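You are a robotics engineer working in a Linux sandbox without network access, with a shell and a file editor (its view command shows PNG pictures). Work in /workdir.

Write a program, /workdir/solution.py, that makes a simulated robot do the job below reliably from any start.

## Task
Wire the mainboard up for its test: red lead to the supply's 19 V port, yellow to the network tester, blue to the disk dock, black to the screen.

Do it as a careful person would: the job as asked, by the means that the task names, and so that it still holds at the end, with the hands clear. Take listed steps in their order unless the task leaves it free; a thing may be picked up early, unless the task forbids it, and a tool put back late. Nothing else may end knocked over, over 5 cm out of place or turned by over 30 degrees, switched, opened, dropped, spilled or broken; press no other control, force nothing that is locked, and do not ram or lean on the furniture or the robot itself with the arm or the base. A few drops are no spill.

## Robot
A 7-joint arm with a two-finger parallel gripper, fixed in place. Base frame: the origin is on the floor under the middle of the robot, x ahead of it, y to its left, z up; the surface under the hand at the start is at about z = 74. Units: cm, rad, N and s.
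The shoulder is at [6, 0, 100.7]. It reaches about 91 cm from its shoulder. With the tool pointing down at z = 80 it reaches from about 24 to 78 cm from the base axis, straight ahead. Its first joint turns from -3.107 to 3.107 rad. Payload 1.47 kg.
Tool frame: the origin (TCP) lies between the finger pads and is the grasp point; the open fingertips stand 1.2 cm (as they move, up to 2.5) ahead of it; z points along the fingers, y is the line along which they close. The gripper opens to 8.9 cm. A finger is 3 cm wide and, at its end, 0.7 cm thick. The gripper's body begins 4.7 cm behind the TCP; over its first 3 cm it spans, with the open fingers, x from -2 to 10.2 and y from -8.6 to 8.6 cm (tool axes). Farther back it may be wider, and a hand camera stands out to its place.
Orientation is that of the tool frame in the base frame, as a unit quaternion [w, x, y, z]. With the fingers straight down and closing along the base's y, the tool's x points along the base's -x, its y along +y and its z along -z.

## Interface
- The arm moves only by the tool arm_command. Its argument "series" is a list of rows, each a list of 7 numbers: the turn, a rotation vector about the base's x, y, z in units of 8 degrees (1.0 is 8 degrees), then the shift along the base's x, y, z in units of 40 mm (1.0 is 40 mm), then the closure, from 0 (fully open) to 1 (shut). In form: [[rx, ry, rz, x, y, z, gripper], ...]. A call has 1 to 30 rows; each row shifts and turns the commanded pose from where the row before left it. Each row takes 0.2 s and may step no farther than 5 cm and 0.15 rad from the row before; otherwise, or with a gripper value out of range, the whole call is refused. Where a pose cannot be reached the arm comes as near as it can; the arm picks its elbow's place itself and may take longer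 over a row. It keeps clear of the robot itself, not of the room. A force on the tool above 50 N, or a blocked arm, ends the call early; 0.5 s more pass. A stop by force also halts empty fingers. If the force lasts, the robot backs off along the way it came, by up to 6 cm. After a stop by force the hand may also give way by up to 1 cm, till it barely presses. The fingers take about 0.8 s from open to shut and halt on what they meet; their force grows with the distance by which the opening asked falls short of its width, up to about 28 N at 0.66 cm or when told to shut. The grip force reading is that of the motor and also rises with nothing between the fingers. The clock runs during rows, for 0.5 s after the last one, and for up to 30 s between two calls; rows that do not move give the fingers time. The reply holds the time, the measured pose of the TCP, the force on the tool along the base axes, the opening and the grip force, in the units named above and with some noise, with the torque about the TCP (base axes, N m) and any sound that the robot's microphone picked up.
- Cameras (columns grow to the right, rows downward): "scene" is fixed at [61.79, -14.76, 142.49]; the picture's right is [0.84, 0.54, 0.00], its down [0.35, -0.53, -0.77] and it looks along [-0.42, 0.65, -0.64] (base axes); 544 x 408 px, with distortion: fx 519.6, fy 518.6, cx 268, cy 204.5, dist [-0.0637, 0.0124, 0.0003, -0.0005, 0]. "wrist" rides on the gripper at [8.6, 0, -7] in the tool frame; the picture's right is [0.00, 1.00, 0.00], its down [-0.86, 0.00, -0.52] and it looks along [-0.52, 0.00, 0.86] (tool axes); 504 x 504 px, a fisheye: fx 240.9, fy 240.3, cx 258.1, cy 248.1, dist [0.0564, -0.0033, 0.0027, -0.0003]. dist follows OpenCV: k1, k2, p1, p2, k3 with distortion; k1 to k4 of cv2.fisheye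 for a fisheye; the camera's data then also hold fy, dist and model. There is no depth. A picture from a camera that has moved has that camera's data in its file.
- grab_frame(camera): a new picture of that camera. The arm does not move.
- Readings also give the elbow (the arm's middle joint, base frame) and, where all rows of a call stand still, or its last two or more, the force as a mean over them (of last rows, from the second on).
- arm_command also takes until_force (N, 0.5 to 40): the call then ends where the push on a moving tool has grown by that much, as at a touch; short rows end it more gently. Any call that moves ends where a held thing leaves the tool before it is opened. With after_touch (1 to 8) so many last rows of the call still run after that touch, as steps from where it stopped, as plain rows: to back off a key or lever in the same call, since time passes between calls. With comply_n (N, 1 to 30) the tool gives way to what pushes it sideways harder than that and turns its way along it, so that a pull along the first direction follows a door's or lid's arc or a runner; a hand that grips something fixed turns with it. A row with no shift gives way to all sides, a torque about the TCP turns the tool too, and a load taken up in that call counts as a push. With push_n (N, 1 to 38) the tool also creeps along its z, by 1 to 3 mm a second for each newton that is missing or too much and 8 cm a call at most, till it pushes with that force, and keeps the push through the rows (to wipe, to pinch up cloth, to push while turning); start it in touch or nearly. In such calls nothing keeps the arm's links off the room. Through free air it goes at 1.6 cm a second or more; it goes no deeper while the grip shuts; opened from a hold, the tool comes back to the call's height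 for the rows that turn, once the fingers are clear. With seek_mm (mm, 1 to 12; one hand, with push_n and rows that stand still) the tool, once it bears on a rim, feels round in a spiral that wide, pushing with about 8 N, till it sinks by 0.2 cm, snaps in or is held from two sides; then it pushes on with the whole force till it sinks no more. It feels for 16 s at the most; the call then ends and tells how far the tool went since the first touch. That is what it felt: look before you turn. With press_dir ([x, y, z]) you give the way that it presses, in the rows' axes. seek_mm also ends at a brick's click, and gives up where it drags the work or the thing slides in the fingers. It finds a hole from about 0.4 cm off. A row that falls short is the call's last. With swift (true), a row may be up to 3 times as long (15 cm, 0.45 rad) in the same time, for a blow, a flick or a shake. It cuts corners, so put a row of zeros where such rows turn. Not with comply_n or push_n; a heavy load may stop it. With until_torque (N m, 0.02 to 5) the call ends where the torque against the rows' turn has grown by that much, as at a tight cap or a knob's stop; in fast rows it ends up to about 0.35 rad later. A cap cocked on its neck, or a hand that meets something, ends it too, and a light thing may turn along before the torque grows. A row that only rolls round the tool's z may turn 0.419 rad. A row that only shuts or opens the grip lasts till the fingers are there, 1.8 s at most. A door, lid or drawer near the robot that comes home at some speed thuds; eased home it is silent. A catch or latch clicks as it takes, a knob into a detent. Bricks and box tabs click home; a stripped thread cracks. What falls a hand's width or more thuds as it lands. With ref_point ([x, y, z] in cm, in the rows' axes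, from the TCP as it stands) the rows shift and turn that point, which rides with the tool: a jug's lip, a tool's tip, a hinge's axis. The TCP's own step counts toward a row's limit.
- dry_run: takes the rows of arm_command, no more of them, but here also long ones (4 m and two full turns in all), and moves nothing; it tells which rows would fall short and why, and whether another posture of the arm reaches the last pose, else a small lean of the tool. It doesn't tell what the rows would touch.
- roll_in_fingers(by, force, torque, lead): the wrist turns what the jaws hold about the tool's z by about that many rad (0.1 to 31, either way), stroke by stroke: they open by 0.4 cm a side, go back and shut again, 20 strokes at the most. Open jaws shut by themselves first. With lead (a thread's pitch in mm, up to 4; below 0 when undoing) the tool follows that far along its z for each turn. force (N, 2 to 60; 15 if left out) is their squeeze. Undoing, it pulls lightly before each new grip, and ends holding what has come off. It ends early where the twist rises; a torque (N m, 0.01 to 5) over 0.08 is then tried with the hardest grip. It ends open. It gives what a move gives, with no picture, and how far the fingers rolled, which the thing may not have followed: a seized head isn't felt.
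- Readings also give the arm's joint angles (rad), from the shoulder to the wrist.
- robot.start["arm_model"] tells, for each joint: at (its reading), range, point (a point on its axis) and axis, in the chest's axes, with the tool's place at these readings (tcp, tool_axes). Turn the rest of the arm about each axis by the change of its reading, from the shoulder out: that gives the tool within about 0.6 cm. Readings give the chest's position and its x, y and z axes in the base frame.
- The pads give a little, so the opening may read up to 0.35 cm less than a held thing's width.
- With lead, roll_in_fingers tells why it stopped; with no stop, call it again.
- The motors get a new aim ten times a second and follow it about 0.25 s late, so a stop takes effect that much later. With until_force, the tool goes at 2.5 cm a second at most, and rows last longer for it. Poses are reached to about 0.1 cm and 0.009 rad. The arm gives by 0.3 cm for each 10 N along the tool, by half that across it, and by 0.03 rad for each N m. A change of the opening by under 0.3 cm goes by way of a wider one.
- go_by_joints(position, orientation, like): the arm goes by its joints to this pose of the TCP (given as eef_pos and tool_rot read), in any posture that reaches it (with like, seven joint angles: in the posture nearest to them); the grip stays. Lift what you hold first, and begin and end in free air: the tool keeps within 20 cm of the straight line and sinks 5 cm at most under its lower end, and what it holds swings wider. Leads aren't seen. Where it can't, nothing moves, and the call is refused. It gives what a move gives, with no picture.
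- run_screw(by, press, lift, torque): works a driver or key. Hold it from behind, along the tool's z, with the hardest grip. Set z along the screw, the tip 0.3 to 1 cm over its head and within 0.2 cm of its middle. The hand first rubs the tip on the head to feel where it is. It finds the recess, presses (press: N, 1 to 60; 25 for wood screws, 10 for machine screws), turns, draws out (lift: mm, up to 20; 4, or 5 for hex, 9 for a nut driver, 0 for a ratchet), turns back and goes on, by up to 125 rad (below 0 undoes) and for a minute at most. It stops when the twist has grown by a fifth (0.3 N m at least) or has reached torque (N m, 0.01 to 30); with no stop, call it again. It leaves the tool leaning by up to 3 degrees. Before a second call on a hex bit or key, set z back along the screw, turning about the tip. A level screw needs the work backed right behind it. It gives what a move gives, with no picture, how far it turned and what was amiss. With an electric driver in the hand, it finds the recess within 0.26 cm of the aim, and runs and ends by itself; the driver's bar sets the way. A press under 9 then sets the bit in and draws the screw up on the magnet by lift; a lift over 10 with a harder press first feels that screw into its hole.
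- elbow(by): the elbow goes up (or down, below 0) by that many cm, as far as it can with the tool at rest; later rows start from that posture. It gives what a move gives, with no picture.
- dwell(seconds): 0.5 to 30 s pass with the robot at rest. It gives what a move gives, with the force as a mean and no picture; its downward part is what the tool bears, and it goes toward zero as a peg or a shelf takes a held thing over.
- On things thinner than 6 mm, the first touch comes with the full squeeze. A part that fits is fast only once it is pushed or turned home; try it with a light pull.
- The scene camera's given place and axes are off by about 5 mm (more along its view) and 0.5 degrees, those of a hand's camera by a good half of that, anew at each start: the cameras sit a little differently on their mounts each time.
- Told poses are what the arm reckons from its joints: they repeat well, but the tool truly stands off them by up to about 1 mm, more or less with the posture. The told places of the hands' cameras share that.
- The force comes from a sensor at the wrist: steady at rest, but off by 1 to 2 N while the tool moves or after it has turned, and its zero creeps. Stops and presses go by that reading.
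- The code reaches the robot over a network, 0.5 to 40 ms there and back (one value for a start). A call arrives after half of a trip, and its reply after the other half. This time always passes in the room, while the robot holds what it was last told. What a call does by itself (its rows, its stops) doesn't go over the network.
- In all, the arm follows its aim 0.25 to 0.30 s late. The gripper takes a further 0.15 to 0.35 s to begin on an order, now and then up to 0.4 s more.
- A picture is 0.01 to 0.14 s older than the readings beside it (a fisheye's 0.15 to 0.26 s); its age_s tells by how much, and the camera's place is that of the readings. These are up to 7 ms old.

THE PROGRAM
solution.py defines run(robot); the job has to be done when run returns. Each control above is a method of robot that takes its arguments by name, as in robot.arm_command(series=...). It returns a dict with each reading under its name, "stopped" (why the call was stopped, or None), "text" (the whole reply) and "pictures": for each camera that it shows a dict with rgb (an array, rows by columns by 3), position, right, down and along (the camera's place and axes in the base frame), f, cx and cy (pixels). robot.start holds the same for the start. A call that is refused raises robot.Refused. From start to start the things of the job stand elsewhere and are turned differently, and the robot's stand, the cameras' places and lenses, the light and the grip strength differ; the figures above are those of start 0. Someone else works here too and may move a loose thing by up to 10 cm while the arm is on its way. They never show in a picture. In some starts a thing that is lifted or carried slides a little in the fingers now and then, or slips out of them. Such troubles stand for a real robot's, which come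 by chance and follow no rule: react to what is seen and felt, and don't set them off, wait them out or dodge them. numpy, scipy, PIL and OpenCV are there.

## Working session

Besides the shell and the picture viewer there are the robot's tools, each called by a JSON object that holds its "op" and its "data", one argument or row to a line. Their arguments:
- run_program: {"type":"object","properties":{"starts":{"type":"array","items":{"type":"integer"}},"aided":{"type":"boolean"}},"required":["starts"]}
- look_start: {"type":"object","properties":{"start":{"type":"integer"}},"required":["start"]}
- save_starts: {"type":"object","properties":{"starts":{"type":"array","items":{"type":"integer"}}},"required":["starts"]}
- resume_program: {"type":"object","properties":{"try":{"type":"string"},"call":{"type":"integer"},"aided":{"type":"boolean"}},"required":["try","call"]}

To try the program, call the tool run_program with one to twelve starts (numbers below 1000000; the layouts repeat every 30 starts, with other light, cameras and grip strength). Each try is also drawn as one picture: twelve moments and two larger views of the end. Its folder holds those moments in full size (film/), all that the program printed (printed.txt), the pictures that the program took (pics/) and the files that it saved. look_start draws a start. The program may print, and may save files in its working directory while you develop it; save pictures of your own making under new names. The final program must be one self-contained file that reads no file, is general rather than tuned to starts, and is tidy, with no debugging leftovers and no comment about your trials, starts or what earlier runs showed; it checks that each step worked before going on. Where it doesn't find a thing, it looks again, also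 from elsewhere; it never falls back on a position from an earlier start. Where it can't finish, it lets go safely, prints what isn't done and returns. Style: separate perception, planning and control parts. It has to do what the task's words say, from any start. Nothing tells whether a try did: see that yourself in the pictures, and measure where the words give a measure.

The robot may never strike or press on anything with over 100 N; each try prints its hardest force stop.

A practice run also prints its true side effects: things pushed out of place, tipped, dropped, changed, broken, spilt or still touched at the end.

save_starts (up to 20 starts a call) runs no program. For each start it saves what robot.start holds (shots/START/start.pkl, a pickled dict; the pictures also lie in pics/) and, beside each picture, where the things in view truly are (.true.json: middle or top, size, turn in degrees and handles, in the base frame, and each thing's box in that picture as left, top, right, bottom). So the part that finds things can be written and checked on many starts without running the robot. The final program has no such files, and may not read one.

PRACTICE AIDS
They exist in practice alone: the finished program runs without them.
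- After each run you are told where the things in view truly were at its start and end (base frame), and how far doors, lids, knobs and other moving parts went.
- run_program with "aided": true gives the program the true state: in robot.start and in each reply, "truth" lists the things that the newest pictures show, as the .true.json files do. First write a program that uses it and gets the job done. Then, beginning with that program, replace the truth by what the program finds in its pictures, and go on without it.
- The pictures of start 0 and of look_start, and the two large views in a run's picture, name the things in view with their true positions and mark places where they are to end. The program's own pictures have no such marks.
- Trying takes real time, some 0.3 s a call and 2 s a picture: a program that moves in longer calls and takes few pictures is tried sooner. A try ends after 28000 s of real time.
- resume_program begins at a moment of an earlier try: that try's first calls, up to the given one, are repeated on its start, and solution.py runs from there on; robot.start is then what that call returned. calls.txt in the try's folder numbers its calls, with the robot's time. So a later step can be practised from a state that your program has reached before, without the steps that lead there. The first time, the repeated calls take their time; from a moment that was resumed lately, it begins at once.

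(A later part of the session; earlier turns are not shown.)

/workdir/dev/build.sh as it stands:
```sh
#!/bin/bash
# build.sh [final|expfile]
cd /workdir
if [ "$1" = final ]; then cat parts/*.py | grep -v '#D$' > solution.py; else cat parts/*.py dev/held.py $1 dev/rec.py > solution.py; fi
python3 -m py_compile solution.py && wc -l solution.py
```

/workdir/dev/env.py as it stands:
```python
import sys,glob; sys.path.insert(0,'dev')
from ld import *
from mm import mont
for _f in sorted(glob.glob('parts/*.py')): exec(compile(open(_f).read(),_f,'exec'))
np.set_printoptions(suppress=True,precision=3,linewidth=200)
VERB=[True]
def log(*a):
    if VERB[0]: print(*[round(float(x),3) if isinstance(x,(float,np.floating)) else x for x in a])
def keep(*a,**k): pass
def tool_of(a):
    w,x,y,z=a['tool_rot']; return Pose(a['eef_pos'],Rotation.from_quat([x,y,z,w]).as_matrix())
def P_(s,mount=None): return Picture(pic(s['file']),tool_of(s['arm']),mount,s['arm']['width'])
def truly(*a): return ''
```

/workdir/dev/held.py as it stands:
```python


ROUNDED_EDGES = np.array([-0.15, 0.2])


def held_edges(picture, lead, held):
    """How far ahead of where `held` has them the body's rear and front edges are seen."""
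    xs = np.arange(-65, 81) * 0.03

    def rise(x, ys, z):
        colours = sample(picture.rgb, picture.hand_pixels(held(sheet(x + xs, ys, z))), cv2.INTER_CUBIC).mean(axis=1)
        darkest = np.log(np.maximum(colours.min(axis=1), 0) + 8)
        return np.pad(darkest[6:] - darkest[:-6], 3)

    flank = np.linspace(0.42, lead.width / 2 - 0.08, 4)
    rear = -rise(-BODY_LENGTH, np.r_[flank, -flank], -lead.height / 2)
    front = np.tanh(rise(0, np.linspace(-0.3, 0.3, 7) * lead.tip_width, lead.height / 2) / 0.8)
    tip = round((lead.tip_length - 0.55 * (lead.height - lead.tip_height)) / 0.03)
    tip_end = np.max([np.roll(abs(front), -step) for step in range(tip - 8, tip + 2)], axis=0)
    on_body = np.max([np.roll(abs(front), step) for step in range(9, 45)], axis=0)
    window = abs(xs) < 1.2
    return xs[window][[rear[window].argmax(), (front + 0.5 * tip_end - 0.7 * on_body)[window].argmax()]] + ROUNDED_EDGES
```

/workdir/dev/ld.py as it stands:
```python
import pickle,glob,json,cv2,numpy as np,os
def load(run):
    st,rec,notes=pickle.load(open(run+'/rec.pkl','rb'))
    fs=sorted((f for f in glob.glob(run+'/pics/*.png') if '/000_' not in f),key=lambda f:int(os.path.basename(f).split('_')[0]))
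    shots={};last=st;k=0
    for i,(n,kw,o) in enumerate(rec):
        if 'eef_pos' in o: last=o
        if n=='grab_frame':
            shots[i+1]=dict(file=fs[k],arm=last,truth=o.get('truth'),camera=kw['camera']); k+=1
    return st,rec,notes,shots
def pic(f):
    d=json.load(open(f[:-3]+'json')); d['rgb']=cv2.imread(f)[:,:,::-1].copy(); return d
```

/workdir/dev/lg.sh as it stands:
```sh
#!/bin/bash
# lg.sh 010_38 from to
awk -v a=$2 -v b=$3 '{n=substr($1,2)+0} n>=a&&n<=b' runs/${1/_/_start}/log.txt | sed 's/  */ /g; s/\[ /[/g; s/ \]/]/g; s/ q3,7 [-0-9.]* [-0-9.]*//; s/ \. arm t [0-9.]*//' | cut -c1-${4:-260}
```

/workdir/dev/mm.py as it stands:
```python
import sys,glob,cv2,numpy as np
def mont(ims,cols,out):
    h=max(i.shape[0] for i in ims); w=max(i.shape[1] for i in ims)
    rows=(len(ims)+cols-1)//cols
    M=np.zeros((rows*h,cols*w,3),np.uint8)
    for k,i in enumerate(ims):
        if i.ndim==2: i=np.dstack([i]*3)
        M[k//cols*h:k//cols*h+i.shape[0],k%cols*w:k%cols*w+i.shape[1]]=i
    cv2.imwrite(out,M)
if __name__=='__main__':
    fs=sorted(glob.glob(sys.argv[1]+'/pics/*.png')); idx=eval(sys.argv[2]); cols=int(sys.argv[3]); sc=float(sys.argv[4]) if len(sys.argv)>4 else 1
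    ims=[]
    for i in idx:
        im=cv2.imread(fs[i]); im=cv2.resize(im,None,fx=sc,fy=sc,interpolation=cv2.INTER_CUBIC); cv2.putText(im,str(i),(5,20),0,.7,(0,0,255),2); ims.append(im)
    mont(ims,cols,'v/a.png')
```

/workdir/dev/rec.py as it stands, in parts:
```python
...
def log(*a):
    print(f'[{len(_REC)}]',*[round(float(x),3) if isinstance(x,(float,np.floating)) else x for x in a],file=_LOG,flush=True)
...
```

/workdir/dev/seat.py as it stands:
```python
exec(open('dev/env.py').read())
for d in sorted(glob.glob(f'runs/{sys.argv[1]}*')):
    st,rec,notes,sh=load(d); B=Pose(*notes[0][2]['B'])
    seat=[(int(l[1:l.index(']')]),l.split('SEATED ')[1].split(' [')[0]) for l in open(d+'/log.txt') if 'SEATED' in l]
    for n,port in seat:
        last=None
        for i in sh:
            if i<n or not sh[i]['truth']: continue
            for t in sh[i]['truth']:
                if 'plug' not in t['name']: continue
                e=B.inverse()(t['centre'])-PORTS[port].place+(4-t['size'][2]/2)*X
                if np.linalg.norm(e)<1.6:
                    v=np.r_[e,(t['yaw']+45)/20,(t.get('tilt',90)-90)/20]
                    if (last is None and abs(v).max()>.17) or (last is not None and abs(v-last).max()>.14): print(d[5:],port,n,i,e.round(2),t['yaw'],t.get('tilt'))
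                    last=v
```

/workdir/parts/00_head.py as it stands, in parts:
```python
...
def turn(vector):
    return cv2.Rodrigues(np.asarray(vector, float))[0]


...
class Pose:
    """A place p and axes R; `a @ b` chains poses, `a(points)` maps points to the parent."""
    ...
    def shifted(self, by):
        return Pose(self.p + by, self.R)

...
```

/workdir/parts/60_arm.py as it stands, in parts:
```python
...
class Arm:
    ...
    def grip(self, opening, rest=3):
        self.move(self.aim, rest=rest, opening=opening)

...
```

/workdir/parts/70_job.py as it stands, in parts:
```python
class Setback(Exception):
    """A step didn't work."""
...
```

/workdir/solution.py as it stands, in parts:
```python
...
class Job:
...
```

View /workdir/v/a.png

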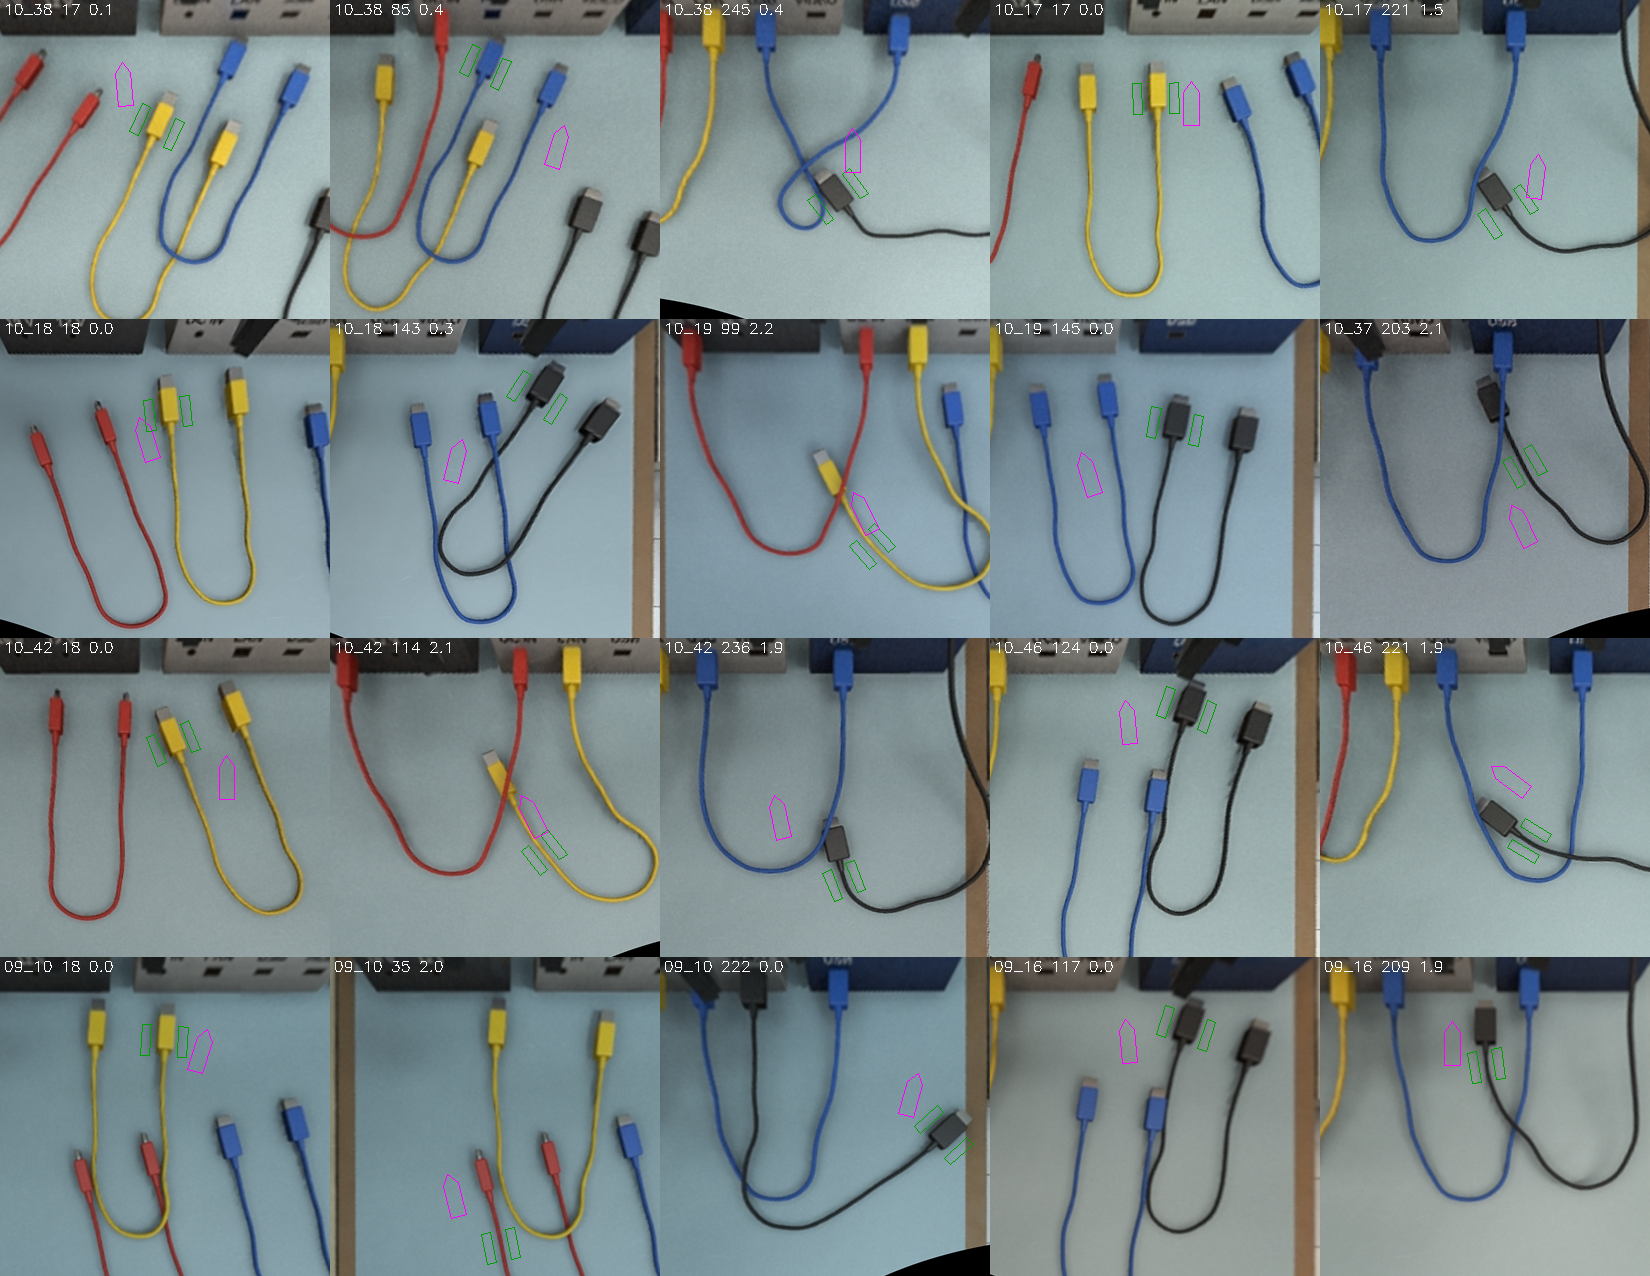

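```bash
cd /workdir && cat > dev/exp5.py <<'E'

# ---- experiment: the harness lets go in mid-carry, or falsifies where the plug sits in the fingers
_b=Job.bring_to_port; _c=Job.carry
_n=Counter(); _st={}
def _bring(self,lead,port):
    rng=np.random.default_rng(int(abs(self.bench.p[0])*1e5)+len(_REC)); _n[port]+=1; _st.clear()
    if _n[port]==1:
        if rng.random()<0.6: _st['drop']=rng.choice([1,2,2,4]); log('NOTE willdrop',port,_st['drop'])
        else:
            e=[(0,0,-.35),(0,0,-.6),(.6,0,0),(-.6,0,0),(.4,0,-.4)][rng.integers(5)]; self.held=self.held.shifted(e); log('NOTE offset',port,e)
    return _b(self,lead,port)
def _carry(self,plug,**k):
    r=_c(self,plug,**k)
    if 'drop' in _st:
        _st['drop']-=1
        if not _st['drop']:
            _st.clear(); o=self.arm.opening; self.arm.grip(self.arm.width+.6); self.arm.grip(o); raise Setback('dropped')
    return r
Job.bring_to_port=_bring; Job.carry=_carry
E
dev/build.sh dev/exp5.py; rm -rf bak/p012; cp -r parts bak/p012
```

```text
1340 solution.py
```

{"op": "run_program", "data": {
  "starts": [34,35,36,39],
  "aided": true
}}

```text
start 34: the program ran to its end; ended at 571 s after 379 calls; force stops 0; side effects: none; picture: runs/012_start34/film.png
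truly, at the start (base frame, cm): red lead middle [25.9, 38.6, 74.3]; red plug middle [25.9, 49.9, 74.5], turned -16.0 degrees; red plug middle [31.8, 48.2, 74.5], turned -16.0 degrees; yellow lead middle [21.2, 29.8, 74.4]; yellow plug middle [27.3, 39.5, 74.7], turned -46.0 degrees; yellow plug middle [31.5, 35.1, 74.6], turned -48.0 degrees; blue lead middle [33.2, 28.6, 74.2]; blue plug middle [37.8, 39.0, 74.4], turned -40.0 degrees; blue plug middle [42.6, 35.0, 74.4], turned -40.0 degrees; black lead middle [42.7, 20.1, 74.3]; black plug middle [47.2, 30.5, 74.5], turned -39.0 degrees; black plug middle [52.0, 26.6, 74.5], turned -39.0 degrees
truly, at the end (base frame, cm): red lead middle [22.7, 44.9, 75.2]; red plug middle [24.9, 57.4, 76.3], turned -44.0 degrees; red plug middle [35.2, 47.2, 76.6], turned -45.0 degrees; yellow lead middle [26.9, 42.7, 76.9]; yellow plug middle [32.2, 54.0, 81.4], turned -45.0 degrees; yellow plug middle [38.2, 44.2, 76.5], turned -44.0 degrees; blue lead middle [37.4, 29.9, 75.3]; blue plug middle [41.1, 41.2, 76.6], turned -45.0 degrees; blue plug middle [49.0, 33.3, 76.4], turned -45.0 degrees; black lead middle [43.3, 26.5, 76.8]; black plug middle [44.1, 38.3, 76.5], turned -45.0 degrees; black plug middle [55.3, 30.6, 81.1], turned -45.0 degrees; red tape gun middle [8.0, 63.0, 76.9], turned 55.0 degrees; hinge box middle [8.0, 83.7, 75.2], turned 45.0 degrees; brown carton right top flap middle [-2.6, 79.4, 74.4], turned to -0.0 degrees (shut 90.0, open 0.0); brown carton right wall middle [-8.3, 73.7, 74.4], turned to 2.0 degrees (shut 90.0, open 0.0)
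truly, parts that move: brown carton right wall turns from 90 (shut) to 0 (open) degrees: 2 at the start, 2 to 2 on the way, 2 at the end; brown carton right top flap turns from 90 (shut) to 0 (open) degrees: -0 at the start, -0 to -0 on the way, -0 at the end; brown carton right bottom flap turns from 90 (shut) to 0 (open) degrees: -0 at the start, -0 to -0 on the way, -0 at the end; brown carton back wall turns from 90 (shut) to 0 (open) degrees: 178 at the start, 178 to 178 on the way, 178 at the end; brown carton back top flap turns from 90 (shut) to 0 (open) degrees: 0 at the start, 0 to 0 on the way, 0 at the end
The red lead: dropped.
The red lead: dropped.
The yellow lead: dropped.
The blue lead: dropped.
The blue lead: dropped.
Done: the red lead joins board DC IN and supply left.
Done: the yellow lead joins board LAN and tester LAN.
Done: the blue lead joins board USB and dock USB.
Done: the black lead joins board VIDEO and screen VIDEO.

start 35: the program ran to its end; ended at 616 s after 388 calls; force stops 0; side effects: none; picture: runs/012_start35/film.png
truly, at the start (base frame, cm): red lead middle [11.8, 37.4, 74.3]; red plug middle [17.6, 47.0, 74.5], turned -47.0 degrees; red plug middle [21.9, 42.6, 74.6], turned -49.0 degrees; yellow lead middle [22.5, 41.7, 74.3]; yellow plug middle [32.1, 48.0, 74.6], turned -73.0 degrees; yellow plug middle [34.0, 42.1, 74.6], turned -73.0 degrees; blue lead middle [28.8, 27.9, 74.2]; blue plug middle [36.5, 36.3, 74.4], turned -58.0 degrees; blue plug middle [39.7, 31.0, 74.4], turned -58.0 degrees; black lead middle [45.6, 19.3, 74.3]; black plug middle [48.6, 30.2, 74.5], turned -31.0 degrees; black plug middle [53.9, 26.9, 74.5], turned -31.0 degrees
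truly, at the end (base frame, cm): red lead middle [22.8, 44.9, 75.3]; red plug middle [24.9, 57.5, 76.4], turned -45.0 degrees; red plug middle [35.2, 47.2, 76.6], turned -45.0 degrees; yellow lead middle [26.8, 43.1, 76.8]; yellow plug middle [32.2, 54.0, 81.4], turned -45.0 degrees; yellow plug middle [38.3, 44.4, 76.6], turned -45.0 degrees; blue lead middle [37.4, 29.9, 75.2]; blue plug middle [41.1, 41.2, 76.5], turned -45.0 degrees; blue plug middle [49.0, 33.4, 76.4], turned -45.0 degrees; black lead middle [43.3, 26.5, 77.0]; black plug middle [44.1, 38.3, 76.6], turned -45.0 degrees; black plug middle [55.3, 30.6, 81.2], turned -45.0 degrees; red tape gun middle [8.0, 63.0, 76.9], turned 55.0 degrees; hinge box middle [8.0, 83.7, 75.2], turned 45.0 degrees; brown carton right top flap middle [-2.6, 79.4, 74.4], turned to -0.0 degrees (shut 90.0, open 0.0); brown carton right wall middle [-8.3, 73.7, 74.4], turned to 2.0 degrees (shut 90.0, open 0.0)
truly, parts that move: brown carton right wall turns from 90 (shut) to 0 (open) degrees: 2 at the start, 2 to 2 on the way, 2 at the end; brown carton right bottom flap turns from 90 (shut) to 0 (open) degrees: -0 at the start, -0 to -0 on the way, -0 at the end; brown carton right top flap turns from 90 (shut) to 0 (open) degrees: -0 at the start, -0 to -0 on the way, -0 at the end; brown carton back wall turns from 90 (shut) to 0 (open) degrees: 178 at the start, 178 to 178 on the way, 178 at the end; brown carton back top flap turns from 90 (shut) to 0 (open) degrees: 0 at the start, 0 to 0 on the way, 0 at the end
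The red lead: dropped.
The yellow lead: dropped.
The blue lead: dropped.
The black lead: dropped.
Done: the red lead joins board DC IN and supply left.
Done: the yellow lead joins board LAN and tester LAN.
Done: the blue lead joins board USB and dock USB.
Done: the black lead joins board VIDEO and screen VIDEO.

start 36: the program ran to its end; ended at 555 s after 381 calls; force stops 0; side effects: none; picture: runs/012_start36/film.png
truly, at the start (base frame, cm): red lead middle [17.9, 37.5, 74.3]; red plug middle [24.7, 46.5, 74.5], turned -53.0 degrees; red plug middle [28.4, 41.6, 74.5], turned -53.0 degrees; yellow lead middle [28.7, 37.4, 74.4]; yellow plug middle [33.5, 47.5, 74.6], turned -38.0 degrees; yellow plug middle [38.4, 43.7, 74.6], turned -38.0 degrees; blue lead middle [37.6, 28.2, 74.2]; blue plug middle [41.0, 39.0, 74.4], turned -33.0 degrees; blue plug middle [46.2, 35.6, 74.4], turned -33.0 degrees; black lead middle [43.7, 18.2, 74.3]; black plug middle [46.5, 29.1, 74.5], turned -30.0 degrees; black plug middle [51.8, 26.0, 74.5], turned -30.0 degrees
truly, at the end (base frame, cm): red lead middle [26.1, 48.6, 75.2]; red plug middle [28.5, 61.0, 76.4], turned -45.0 degrees; red plug middle [38.7, 50.7, 76.5], turned -45.0 degrees; yellow lead middle [30.3, 46.6, 77.1]; yellow plug middle [35.8, 57.5, 81.4], turned -45.0 degrees; yellow plug middle [41.8, 47.9, 76.6], turned -45.0 degrees; blue lead middle [41.1, 33.3, 75.3]; blue plug middle [44.7, 44.8, 76.6], turned -45.0 degrees; blue plug middle [52.6, 36.9, 76.4], turned -45.0 degrees; black lead middle [47.0, 30.0, 76.7]; black plug middle [47.6, 41.8, 76.6], turned -45.0 degrees; black plug middle [58.8, 34.2, 81.2], turned -45.0 degrees; red tape gun middle [11.5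, 66.5, 76.9], turned 55.0 degrees; hinge box middle [11.5, 87.2, 75.2], turned 45.0 degrees; brown carton right top flap middle [0.9, 82.9, 74.4], turned to -0.0 degrees (shut 90.0, open 0.0); brown carton right wall middle [-4.7, 77.3, 74.4], turned to 2.0 degrees (shut 90.0, open 0.0)
truly, parts that move: brown carton right wall turns from 90 (shut) to 0 (open) degrees: 2 at the start, 2 to 2 on the way, 2 at the end; brown carton right bottom flap turns from 90 (shut) to 0 (open) degrees: -0 at the start, -0 to -0 on the way, -0 at the end; brown carton right top flap turns from 90 (shut) to 0 (open) degrees: -0 at the start, -0 to -0 on the way, -0 at the end; brown carton back top flap turns from 90 (shut) to 0 (open) degrees: 0 at the start, 0 to 0 on the way, 0 at the end
The red lead: dropped.
The yellow lead: dropped.
The blue lead: dropped.
The black lead: dropped.
The black lead: dropped.
Done: the red lead joins board DC IN and supply left.
Done: the yellow lead joins board LAN and tester LAN.
Done: the blue lead joins board USB and dock USB.
Done: the black lead joins board VIDEO and screen VIDEO.

start 39: the program ran to its end; ended at 648 s after 444 calls; force stops 0; side effects: none; picture: runs/012_start39/film.png
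truly, at the start (base frame, cm): red lead middle [28.2, 47.6, 74.3]; red plug middle [33.4, 56.0, 74.5], turned -55.0 degrees; red plug middle [37.6, 55.1, 74.5], turned -41.0 degrees; yellow lead middle [32.3, 45.0, 74.5]; yellow plug middle [42.8, 50.3, 74.6], turned -78.0 degrees; yellow plug middle [43.6, 44.1, 74.6], turned -76.0 degrees; blue lead middle [41.3, 29.4, 74.2]; blue plug middle [46.8, 39.4, 74.4], turned -45.0 degrees; blue plug middle [51.2, 35.0, 74.4], turned -45.0 degrees; black lead middle [52.2, 22.1, 74.3]; black plug middle [56.5, 32.5, 74.5], turned -38.0 degrees; black plug middle [61.4, 28.7, 74.5], turned -38.0 degrees
truly, at the end (base frame, cm): red lead middle [33.2, 48.5, 75.3]; red plug middle [35.6, 61.0, 76.4], turned -45.0 degrees; red plug middle [45.8, 50.7, 76.6], turned -45.0 degrees; yellow lead middle [37.7, 46.1, 76.8]; yellow plug middle [42.8, 57.5, 81.4], turned -45.0 degrees; yellow plug middle [48.9, 47.9, 76.6], turned -45.0 degrees; blue lead middle [48.0, 33.4, 75.3]; blue plug middle [51.7, 44.8, 76.6], turned -45.0 degrees; blue plug middle [59.6, 36.9, 76.4], turned -45.0 degrees; black lead middle [53.9, 30.0, 77.0]; black plug middle [54.7, 41.8, 76.6], turned -45.0 degrees; black plug middle [65.9, 34.2, 81.2], turned -45.0 degrees; red tape gun middle [18.6, 66.5, 76.9], turned 55.0 degrees; hinge box middle [18.6, 87.2, 75.2], turned 45.0 degrees; brown carton right top flap middle [8.0, 82.9, 74.4], turned to -0.0 degrees (shut 90.0, open 0.0); brown carton right wall middle [2.4, 77.3, 74.4], turned to 2.0 degrees (shut 90.0, open 0.0)
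truly, parts that move: brown carton back top flap turns from 90 (shut) to 0 (open) degrees: 0 at the start, 0 to 0 on the way, 0 at the end; brown carton right wall turns from 90 (shut) to 0 (open) degrees: 2 at the start, 2 to 2 on the way, 2 at the end; brown carton right bottom flap turns from 90 (shut) to 0 (open) degrees: -0 at the start, -0 to -0 on the way, -0 at the end; brown carton right top flap turns from 90 (shut) to 0 (open) degrees: -0 at the start, -0 to -0 on the way, -0 at the end
The red lead: dropped.
The red lead: dropped.
The yellow lead: dropped.
The yellow lead: dropped.
The blue lead: dropped.
The blue lead: dropped.
The black lead: dropped.
Done: the red lead joins board DC IN and supply left.
Done: the yellow lead joins board LAN and tester LAN.
Done: the blue lead joins board USB and dock USB.
Done: the black lead joins board VIDEO and screen VIDEO.
```

```bash
cd /workdir; python3 dev/seat.py 012; for r in 34 35 36 39; do echo == $r; grep -v '   \. ' runs/012_start$r/log.txt | grep -E 'NOTE|stage|seek|share|SETBACK|park|held' | sed 's/  */ /g; s/\[ /[/g; s/ \]/]/g; s/true: //; s/NOTE //' | awk '/ willdrop | offset | reseat /{printf "\n%s",$0; next} /stage/{next} /dropped/{next} /held/{printf " | h %s",$NF; next} /park/{printf " | park"; next} /share/{sub(/.*d\[/,"["); sub(/ yaw.*/,""); printf " =>%s",$0;next} {$1=""; printf " |%s",$0}' | sed 's/  */ /g' | cut -c1-250; echo; done; grep drift runs/012_start34/log.txt
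```

```text
== 34

[23] willdrop board DC IN 1 | h 1.1
[41] willdrop supply left 2 | h 1.1 | h 1.1 | seek 0.011 snap =>[0.04 -0.07 -0.04] | draw clear 1.122 | h 1.1 | seek -0.018 snap =>[0.1 -0.07 0.06]
[115] offset board LAN (0, 0, -0.6) | h 1.3 | seek 0.352 | rock -0.15 0.163 snap d[0.02 -0.04 -0.34] yaw 1 tilt 100 h 2.2 =>[-0.05 -0.11 -0.04]
[145] willdrop tester LAN 2 | h 1.4 | h 1.3 | seek -0.063 snap =>[0.14 -0.04 0.06] | park
[207] willdrop board USB 4 | h 0.9 | h 0.9 | seek 0.005 snap =>[0.07 -0.08 0.06]
[256] willdrop dock USB 2 | h 0.9 | h 0.9 | seek -0.06 snap =>[0.06 -0.06 0.06]
[302] offset board VIDEO (0.4, 0, -0.4) | h 1.1 | seek 0.3 snap =>[0.14 -0.06 -0.04]
[328] offset screen VIDEO (0.6, 0, 0) | h 1.1 | seek 0.535 snap =>[0.1 -0.12 -0.04]

== 35
 | park | park
[55] offset supply left (-0.6, 0, 0) | h 1.1 | seek -0.589 snap =>[0.04 0.08 0.1]
[81] willdrop board DC IN 2 | h 1.2 | draw clear 0.998 | h 1.1 | seek 0.0 snap =>[0.04 0.01 0.1]
[128] willdrop board LAN 1 | h 1.3
[145] offset tester LAN (0, 0, -0.6) | h 1.3 | seek 0.009 snap =>[0.08 0.04 0.1] | h 1.3 | seek 0.055 snap =>[0.1 0.04 0.1] | park
[215] willdrop board USB 1 | h 0.9 | h 0.9 | seek -0.008 snap =>[0.09 0.07 -0.]
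[259] offset dock USB (0, 0, -0.35) | h 0.9 | seek 0.08 snap =>[0.08 0.1 0.1]
[286] willdrop board VIDEO 4 | h 1.1 | h 1.1 | seek -0.071 snap =>[0.08 0.03 0.1] | draw clear 0.823
[336] offset screen VIDEO (0.4, 0, -0.4) | h 1.1 | seek 0.428 snap =>[0.05 -0.04 0.1]

== 36
 | park
[39] willdrop supply left 4 | h 1.1 | h 1.1 | seek -0.037 snap =>[0.04 0.02 0.01]
[86] offset board DC IN (0, 0, -0.6) | h 1.1 | seek 0.017 snap =>[-0.04 0.02 -0.09]
[112] willdrop board LAN 2 | h 1.3
[130] offset tester LAN (0, 0, -0.6) | h 1.3 | seek -0.017 snap =>[0.07 -0.02 0.01] | h 1.3 | seek -0.037 snap =>[0.03 0.05 0.01]
[183] offset board USB (0.4, 0, -0.4) | h 0.9 | seek 0.417 snap =>[0.08 0. 0.01]
[209] willdrop dock USB 1 | h 0.9 | h 0.9 | seek -0.051 snap =>[0.08 0.03 0.01]
[253] willdrop screen VIDEO 1 | h 1.1 | h 1.1 | seek -0.061 snap =>[0.06 0.04 0.01] | park
[312] willdrop board VIDEO 1 | h 1.1 | h 1.1 | seek -0.011 snap =>[0.01 0.03 0.01]

== 39
 | park | park
[55] willdrop supply left 1 | h 1.1 | h 1.1 | seek -0.031 snap =>[0.06 0.02 0.06]
[98] willdrop board DC IN 2 | h 1.1 | h 1.1 | seek -0.02 snap =>[0.05 -0.05 0.06]
[143] willdrop board LAN 2 | h 1.3
[161] willdrop tester LAN 1 | h 1.3 | h 1.3 | seek -0.02 snap =>[0.11 -0.02 0.06] | h 1.3 | seek -0.077 snap =>[0.09 -0.02 0.06] | park
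[249] willdrop board USB 2 | h 0.9 | h 0.9 | seek -0.065 snap =>[0.09 0.01 0.06]
[295] willdrop dock USB 4 | h 0.9 | h 0.9 | seek -0.051 snap =>[0.09 0.04 0.06]
[344] willdrop board VIDEO 2 | h 1.1 | h 1.1 | seek -0.047 snap =>[0.09 -0.03 0.06]
[390] offset screen VIDEO (0.6, 0, 0) | h 1.1 | seek 0.584 snap =>[0.13 -0.03 0.06]

[347] drift screen VIDEO [0. 0.] 0.99
[350] drift dock USB [ 0.   -0.03] 0.99
[355] drift board VIDEO [ 0.03 -0.06] 0.992
[359] drift board USB [-0.06  0.  ] 0.985
[364] drift board LAN [0.   0.03] 0.995
[369] drift board DC IN [0.03 0.  ] 0.991
[374] drift tester LAN [0.   0.06] 0.992
[378] drift supply left [0.03 0.  ] 0.994
```

```bash
cd /workdir && dev/lg.sh 010_38 44 56; python3 - <<'E'
import glob,numpy as np
o=[]
for f in sorted(glob.glob('runs/0[01][0189]*/log.txt')+glob.glob('runs/012*/log.txt')):
    r=[np.array(eval(l[l.index(' [')+1:])) for l in open(f) if '] 19V' in l]
    if r: o.append([(x@[1,-1]).mean() if len(x) else 0 for x in r[:2]]+[len(x) for x in r[:2]])
o=np.array(o); print(len(o),np.percentile(np.c_[o,o[:,0]-o[:,1]],[0,10,50,100],axis=0).round(3))
E
grep -h calib runs/0{08,09,10,11,12}*/log.txt | sed 's/\[.*calib//; s/\[.*\]//' | sort -n | sed -n '1,3p;$p'; grep -h '   \. ' runs/01*/log.txt | grep -E 'short|limit|block' | sed 's/.* w //' | cut -c1-200 | sort | uniq -c | sort -rn | head
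```

```text
[44] d [2.3 -0.01 0.] p [65.78 27.94 78.55] F [2.2 2.3 -1.2] M [-0.35 0.34 -0.02] w 1.11 
[45] d [2.5 -0.01 0.] p [67.34 27.97 78.49] F [1. 0.7 -0.8] M [0.06 -0.04 0.] w 1.07 {'until_force': 5} stopped in row 13: force
[45] touch -0.373
[46] d [0. 0. 0.] p [68. 27.99 78.57] F [-7.8 0.5 1.2] M [-0.01 -0.06 -0.04] w 1.11 {'push_n': 15, 'seek_mm': 6} out of reach, approached as far as the arm can: row 10 (row 10: the arm is stretched | the tool went since the first touch: [0.36, 0.39, 0.05] | he
[46] seek 0.027 snap
[47] d [0. 0. 0.] p [68. 27.99 78.57] F [-2.2 -0.7 0.2] M [0.01 -0.05 -0.04] w 1.07 
[48] d [-0.14 0. 0.] p [68. 27.99 78.56] F [2.2 0.8 -1.6] M [0.01 -0.06 -0.01] w 1.07 
[48] pull 4.373
[49] d [0.14 -0. 0.] p [68. 27.99 78.57] F [-0.4 -0.2 -0.3] M [-0.01 -0.02 -0.03] w 1.07 
[49] SEATED supply left [-0.037 0.046 0.042]
[50] d [0. 0. 0.] p [68. 27.99 78.57] F [-0.1 -0.1 -0.1] M [-0.01 0.02 -0.01] w 1.81 
[51] d [0. 0. 6.] p [67.8 27.94 84.54] F [-0.1 -0. 0.] M [0.01 -0.02 -0.01] w 1.81 
[52] d [-4.21 0.01 4.86] p [63.82 27.97 89.38] F [-0.4 -0.1 0.1] M [0.02 -0.06 -0.01] w 1.81 
[53] d [0. 0. 0.] p [63.72 27.97 89.37] F [-0.1 -0. 0.1] M [-0.04 -0.02 -0.01] w 4.51 
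[54] share supply left 1.0
[55] . go_ t 84.2 d [0. 0. 0.] p [60.73 17.96 91.94] F [0.1 0. 0.2] M [-0.01 0.01 -0.01] w 4.51 
[56] d [0. 0. 0.] p [60.74 17.96 91.94] F [-0. -0. 0.1] M [-0.01 -0. -0.01] w 2.52 
34 [[ 0.029 -0.075  2.     3.     0.075]
 [ 0.037 -0.068  2.     3.     0.085]
 [ 0.045 -0.055  2.     3.     0.102]
 [ 0.057 -0.033  2.     3.     0.123]]
 38  0.136 68 0.06
 38  0.184 68 0.11
 39  0.089 68 0.132
 45  0.146 68 0.072
```

```bash
cd /workdir && grep '   \. ' runs/0{08,09,10,11,12}*/log.txt | grep -E 'reach' | sed 's/  */ /g; s/ F .* w / w /; s/runs.//; s/.log.txt//; s/out of reach, approached as far as the arm can//' | cut -c1-190 | head -30; python3 - <<'E'
exec(open('dev/env.py').read())
seen={}
for d in sorted(glob.glob('runs/0[01][0189]*')):
    if not os.path.exists(d+'/rec.pkl'): continue
    try: st,rec,notes,sh=load(d); B=Pose(*notes[0][2]['B'])
    except: continue
    seen[int(d.split('start')[1])%30]=(turn(-np.pi/4*Z)@B.p).round(1)[:2].tolist()
print(sorted(seen.items()))
st,rec,notes,sh=load('runs/010_start38')
for i,(n,k,o) in enumerate(rec):
    if 'reach' in o.get('text',''): print(i+1,o['joint angles'],[l for l in o['text'].split('\n') if 'reach' in l])
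print(st['arm_model']['range'])
E
```

```text
009_start8:[46] . arm t 66.0 d [0. 0. 0.] p [67.92 28.14 78.66] w 1.12 q3,7 0.066 -2.651 {'push_n': 15, 'seek_mm': 6} : row 10 (row 10: the arm is stretched | the tool went since the first t
009_start8:[51] . arm t 71.6 d [0. 0. 6.] p [67.8 27.99 82.61] w 1.93 q3,7 0.066 -2.655 : row 3 (row 3: the arm is stretched
010_start38:[46] . arm t 74.0 d [0. 0. 0.] p [68. 27.99 78.57] w 1.11 q3,7 0.101 -2.651 {'push_n': 15, 'seek_mm': 6} : row 10 (row 10: the arm is stretched | the tool went since the first to
010_start38:[140] . arm t 223.8 d [0. 0. 0.] p [70.48 20.37 83.43] w 1.44 q3,7 0.073 -2.775 {'push_n': 15, 'seek_mm': 6} : row 10 (row 10: the arm is stretched | the tool went since the firs
010_start38:[145] . arm t 229.6 d [0. 0. 6.] p [70.29 20.34 86.39] w 2.26 q3,7 0.038 -2.782 : row 2 (row 2: the arm is stretched
011_start68:[53] . arm t 92.2 d [0.81 0. 0.53] p [67.98 13.46 79.85] w 1.11 q3,7 0.117 -2.869 {'push_n': 12} : row 25 (row 25: the arm is stretched
011_start68:[54] . arm t 93.0 d [0. 0. 0.] p [68. 13.46 79.86] w 1.11 q3,7 0.115 -2.871 {'push_n': 12} : row 1 (row 1: the arm is stretched
011_start68:[92] . arm t 153.6 d [0. 0. 0.] p [68.02 27.98 78.52] w 1.07 q3,7 0.089 -2.653 {'push_n': 15, 'seek_mm': 6} : row 8 (row 8: the arm is stretched | the tool went since the first t
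011_start68:[97] . arm t 159.7 d [0. 0. 6.] p [67.88 27.88 83.41] w 1.92 q3,7 0.087 -2.658 : row 3 (row 3: the arm is stretched
011_start68:[577] . arm t 920.1 d [0. 0. 0.] p [67.68 27.93 78.27] w 1.11 q3,7 0.065 -2.669 {'push_n': 15, 'seek_mm': 6} : row 8 (row 8: the arm is stretched | the tool went since the first 
011_start68:[582] . arm t 926.0 d [0. 0. 6.] p [67.56 27.8 83.15] w 1.92 q3,7 0.061 -2.67 : row 3 (row 3: the arm is stretched
[(0, [64.7, 7.2]), (1, [69.7, 2.2]), (2, [59.8, 2.2]), (3, [59.7, -2.9]), (4, [59.8, 2.2]), (5, [59.7, 2.1]), (6, [64.7, 2.2]), (7, [69.7, -2.8]), (8, [69.7, 7.2]), (9, [69.8, -3.2]), (10, [69.7, -2.8]), (11, [59.7, 2.2]), (12, [64.7, -2.8]), (13, [59.8, 12.2]), (14, [64.7, 7.2]), (15, [69.8, 2.3]), (16, [64.8, -7.7]), (17, [64.7, -2.8]), (18, [59.8, -7.8]), (19, [64.7, 12.2])]
46 [1.227, 1.29, 0.101, 0.515, -0.101, 1.374, -2.651] ['out of reach, approached as far as the arm can: row 10 (row 10: the arm is stretched; short by 0.0 cm and 0.0 rad)']
140 [1.119, 1.23, 0.073, 0.478, -0.054, 1.485, -2.775] ['out of reach, approached as far as the arm can: row 10 (row 10: the arm is stretched; short by 0.0 cm and 0.0 rad)']
145 [1.127, 1.201, 0.038, 0.452, -0.021, 1.534, -2.782] ['out of reach, approached as far as the arm can: row 2 (row 2: the arm is stretched; short by 1.1 cm and 0.0 rad)']
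[[-3.05433, 3.05433], [-2.02458, 2.05949], [-3.05433, 3.05433], [-0.05236, 3.15905], [-3.05433, 3.05433], [-1.65806, 3.10669], [-3.05433, 3.05433]]
```

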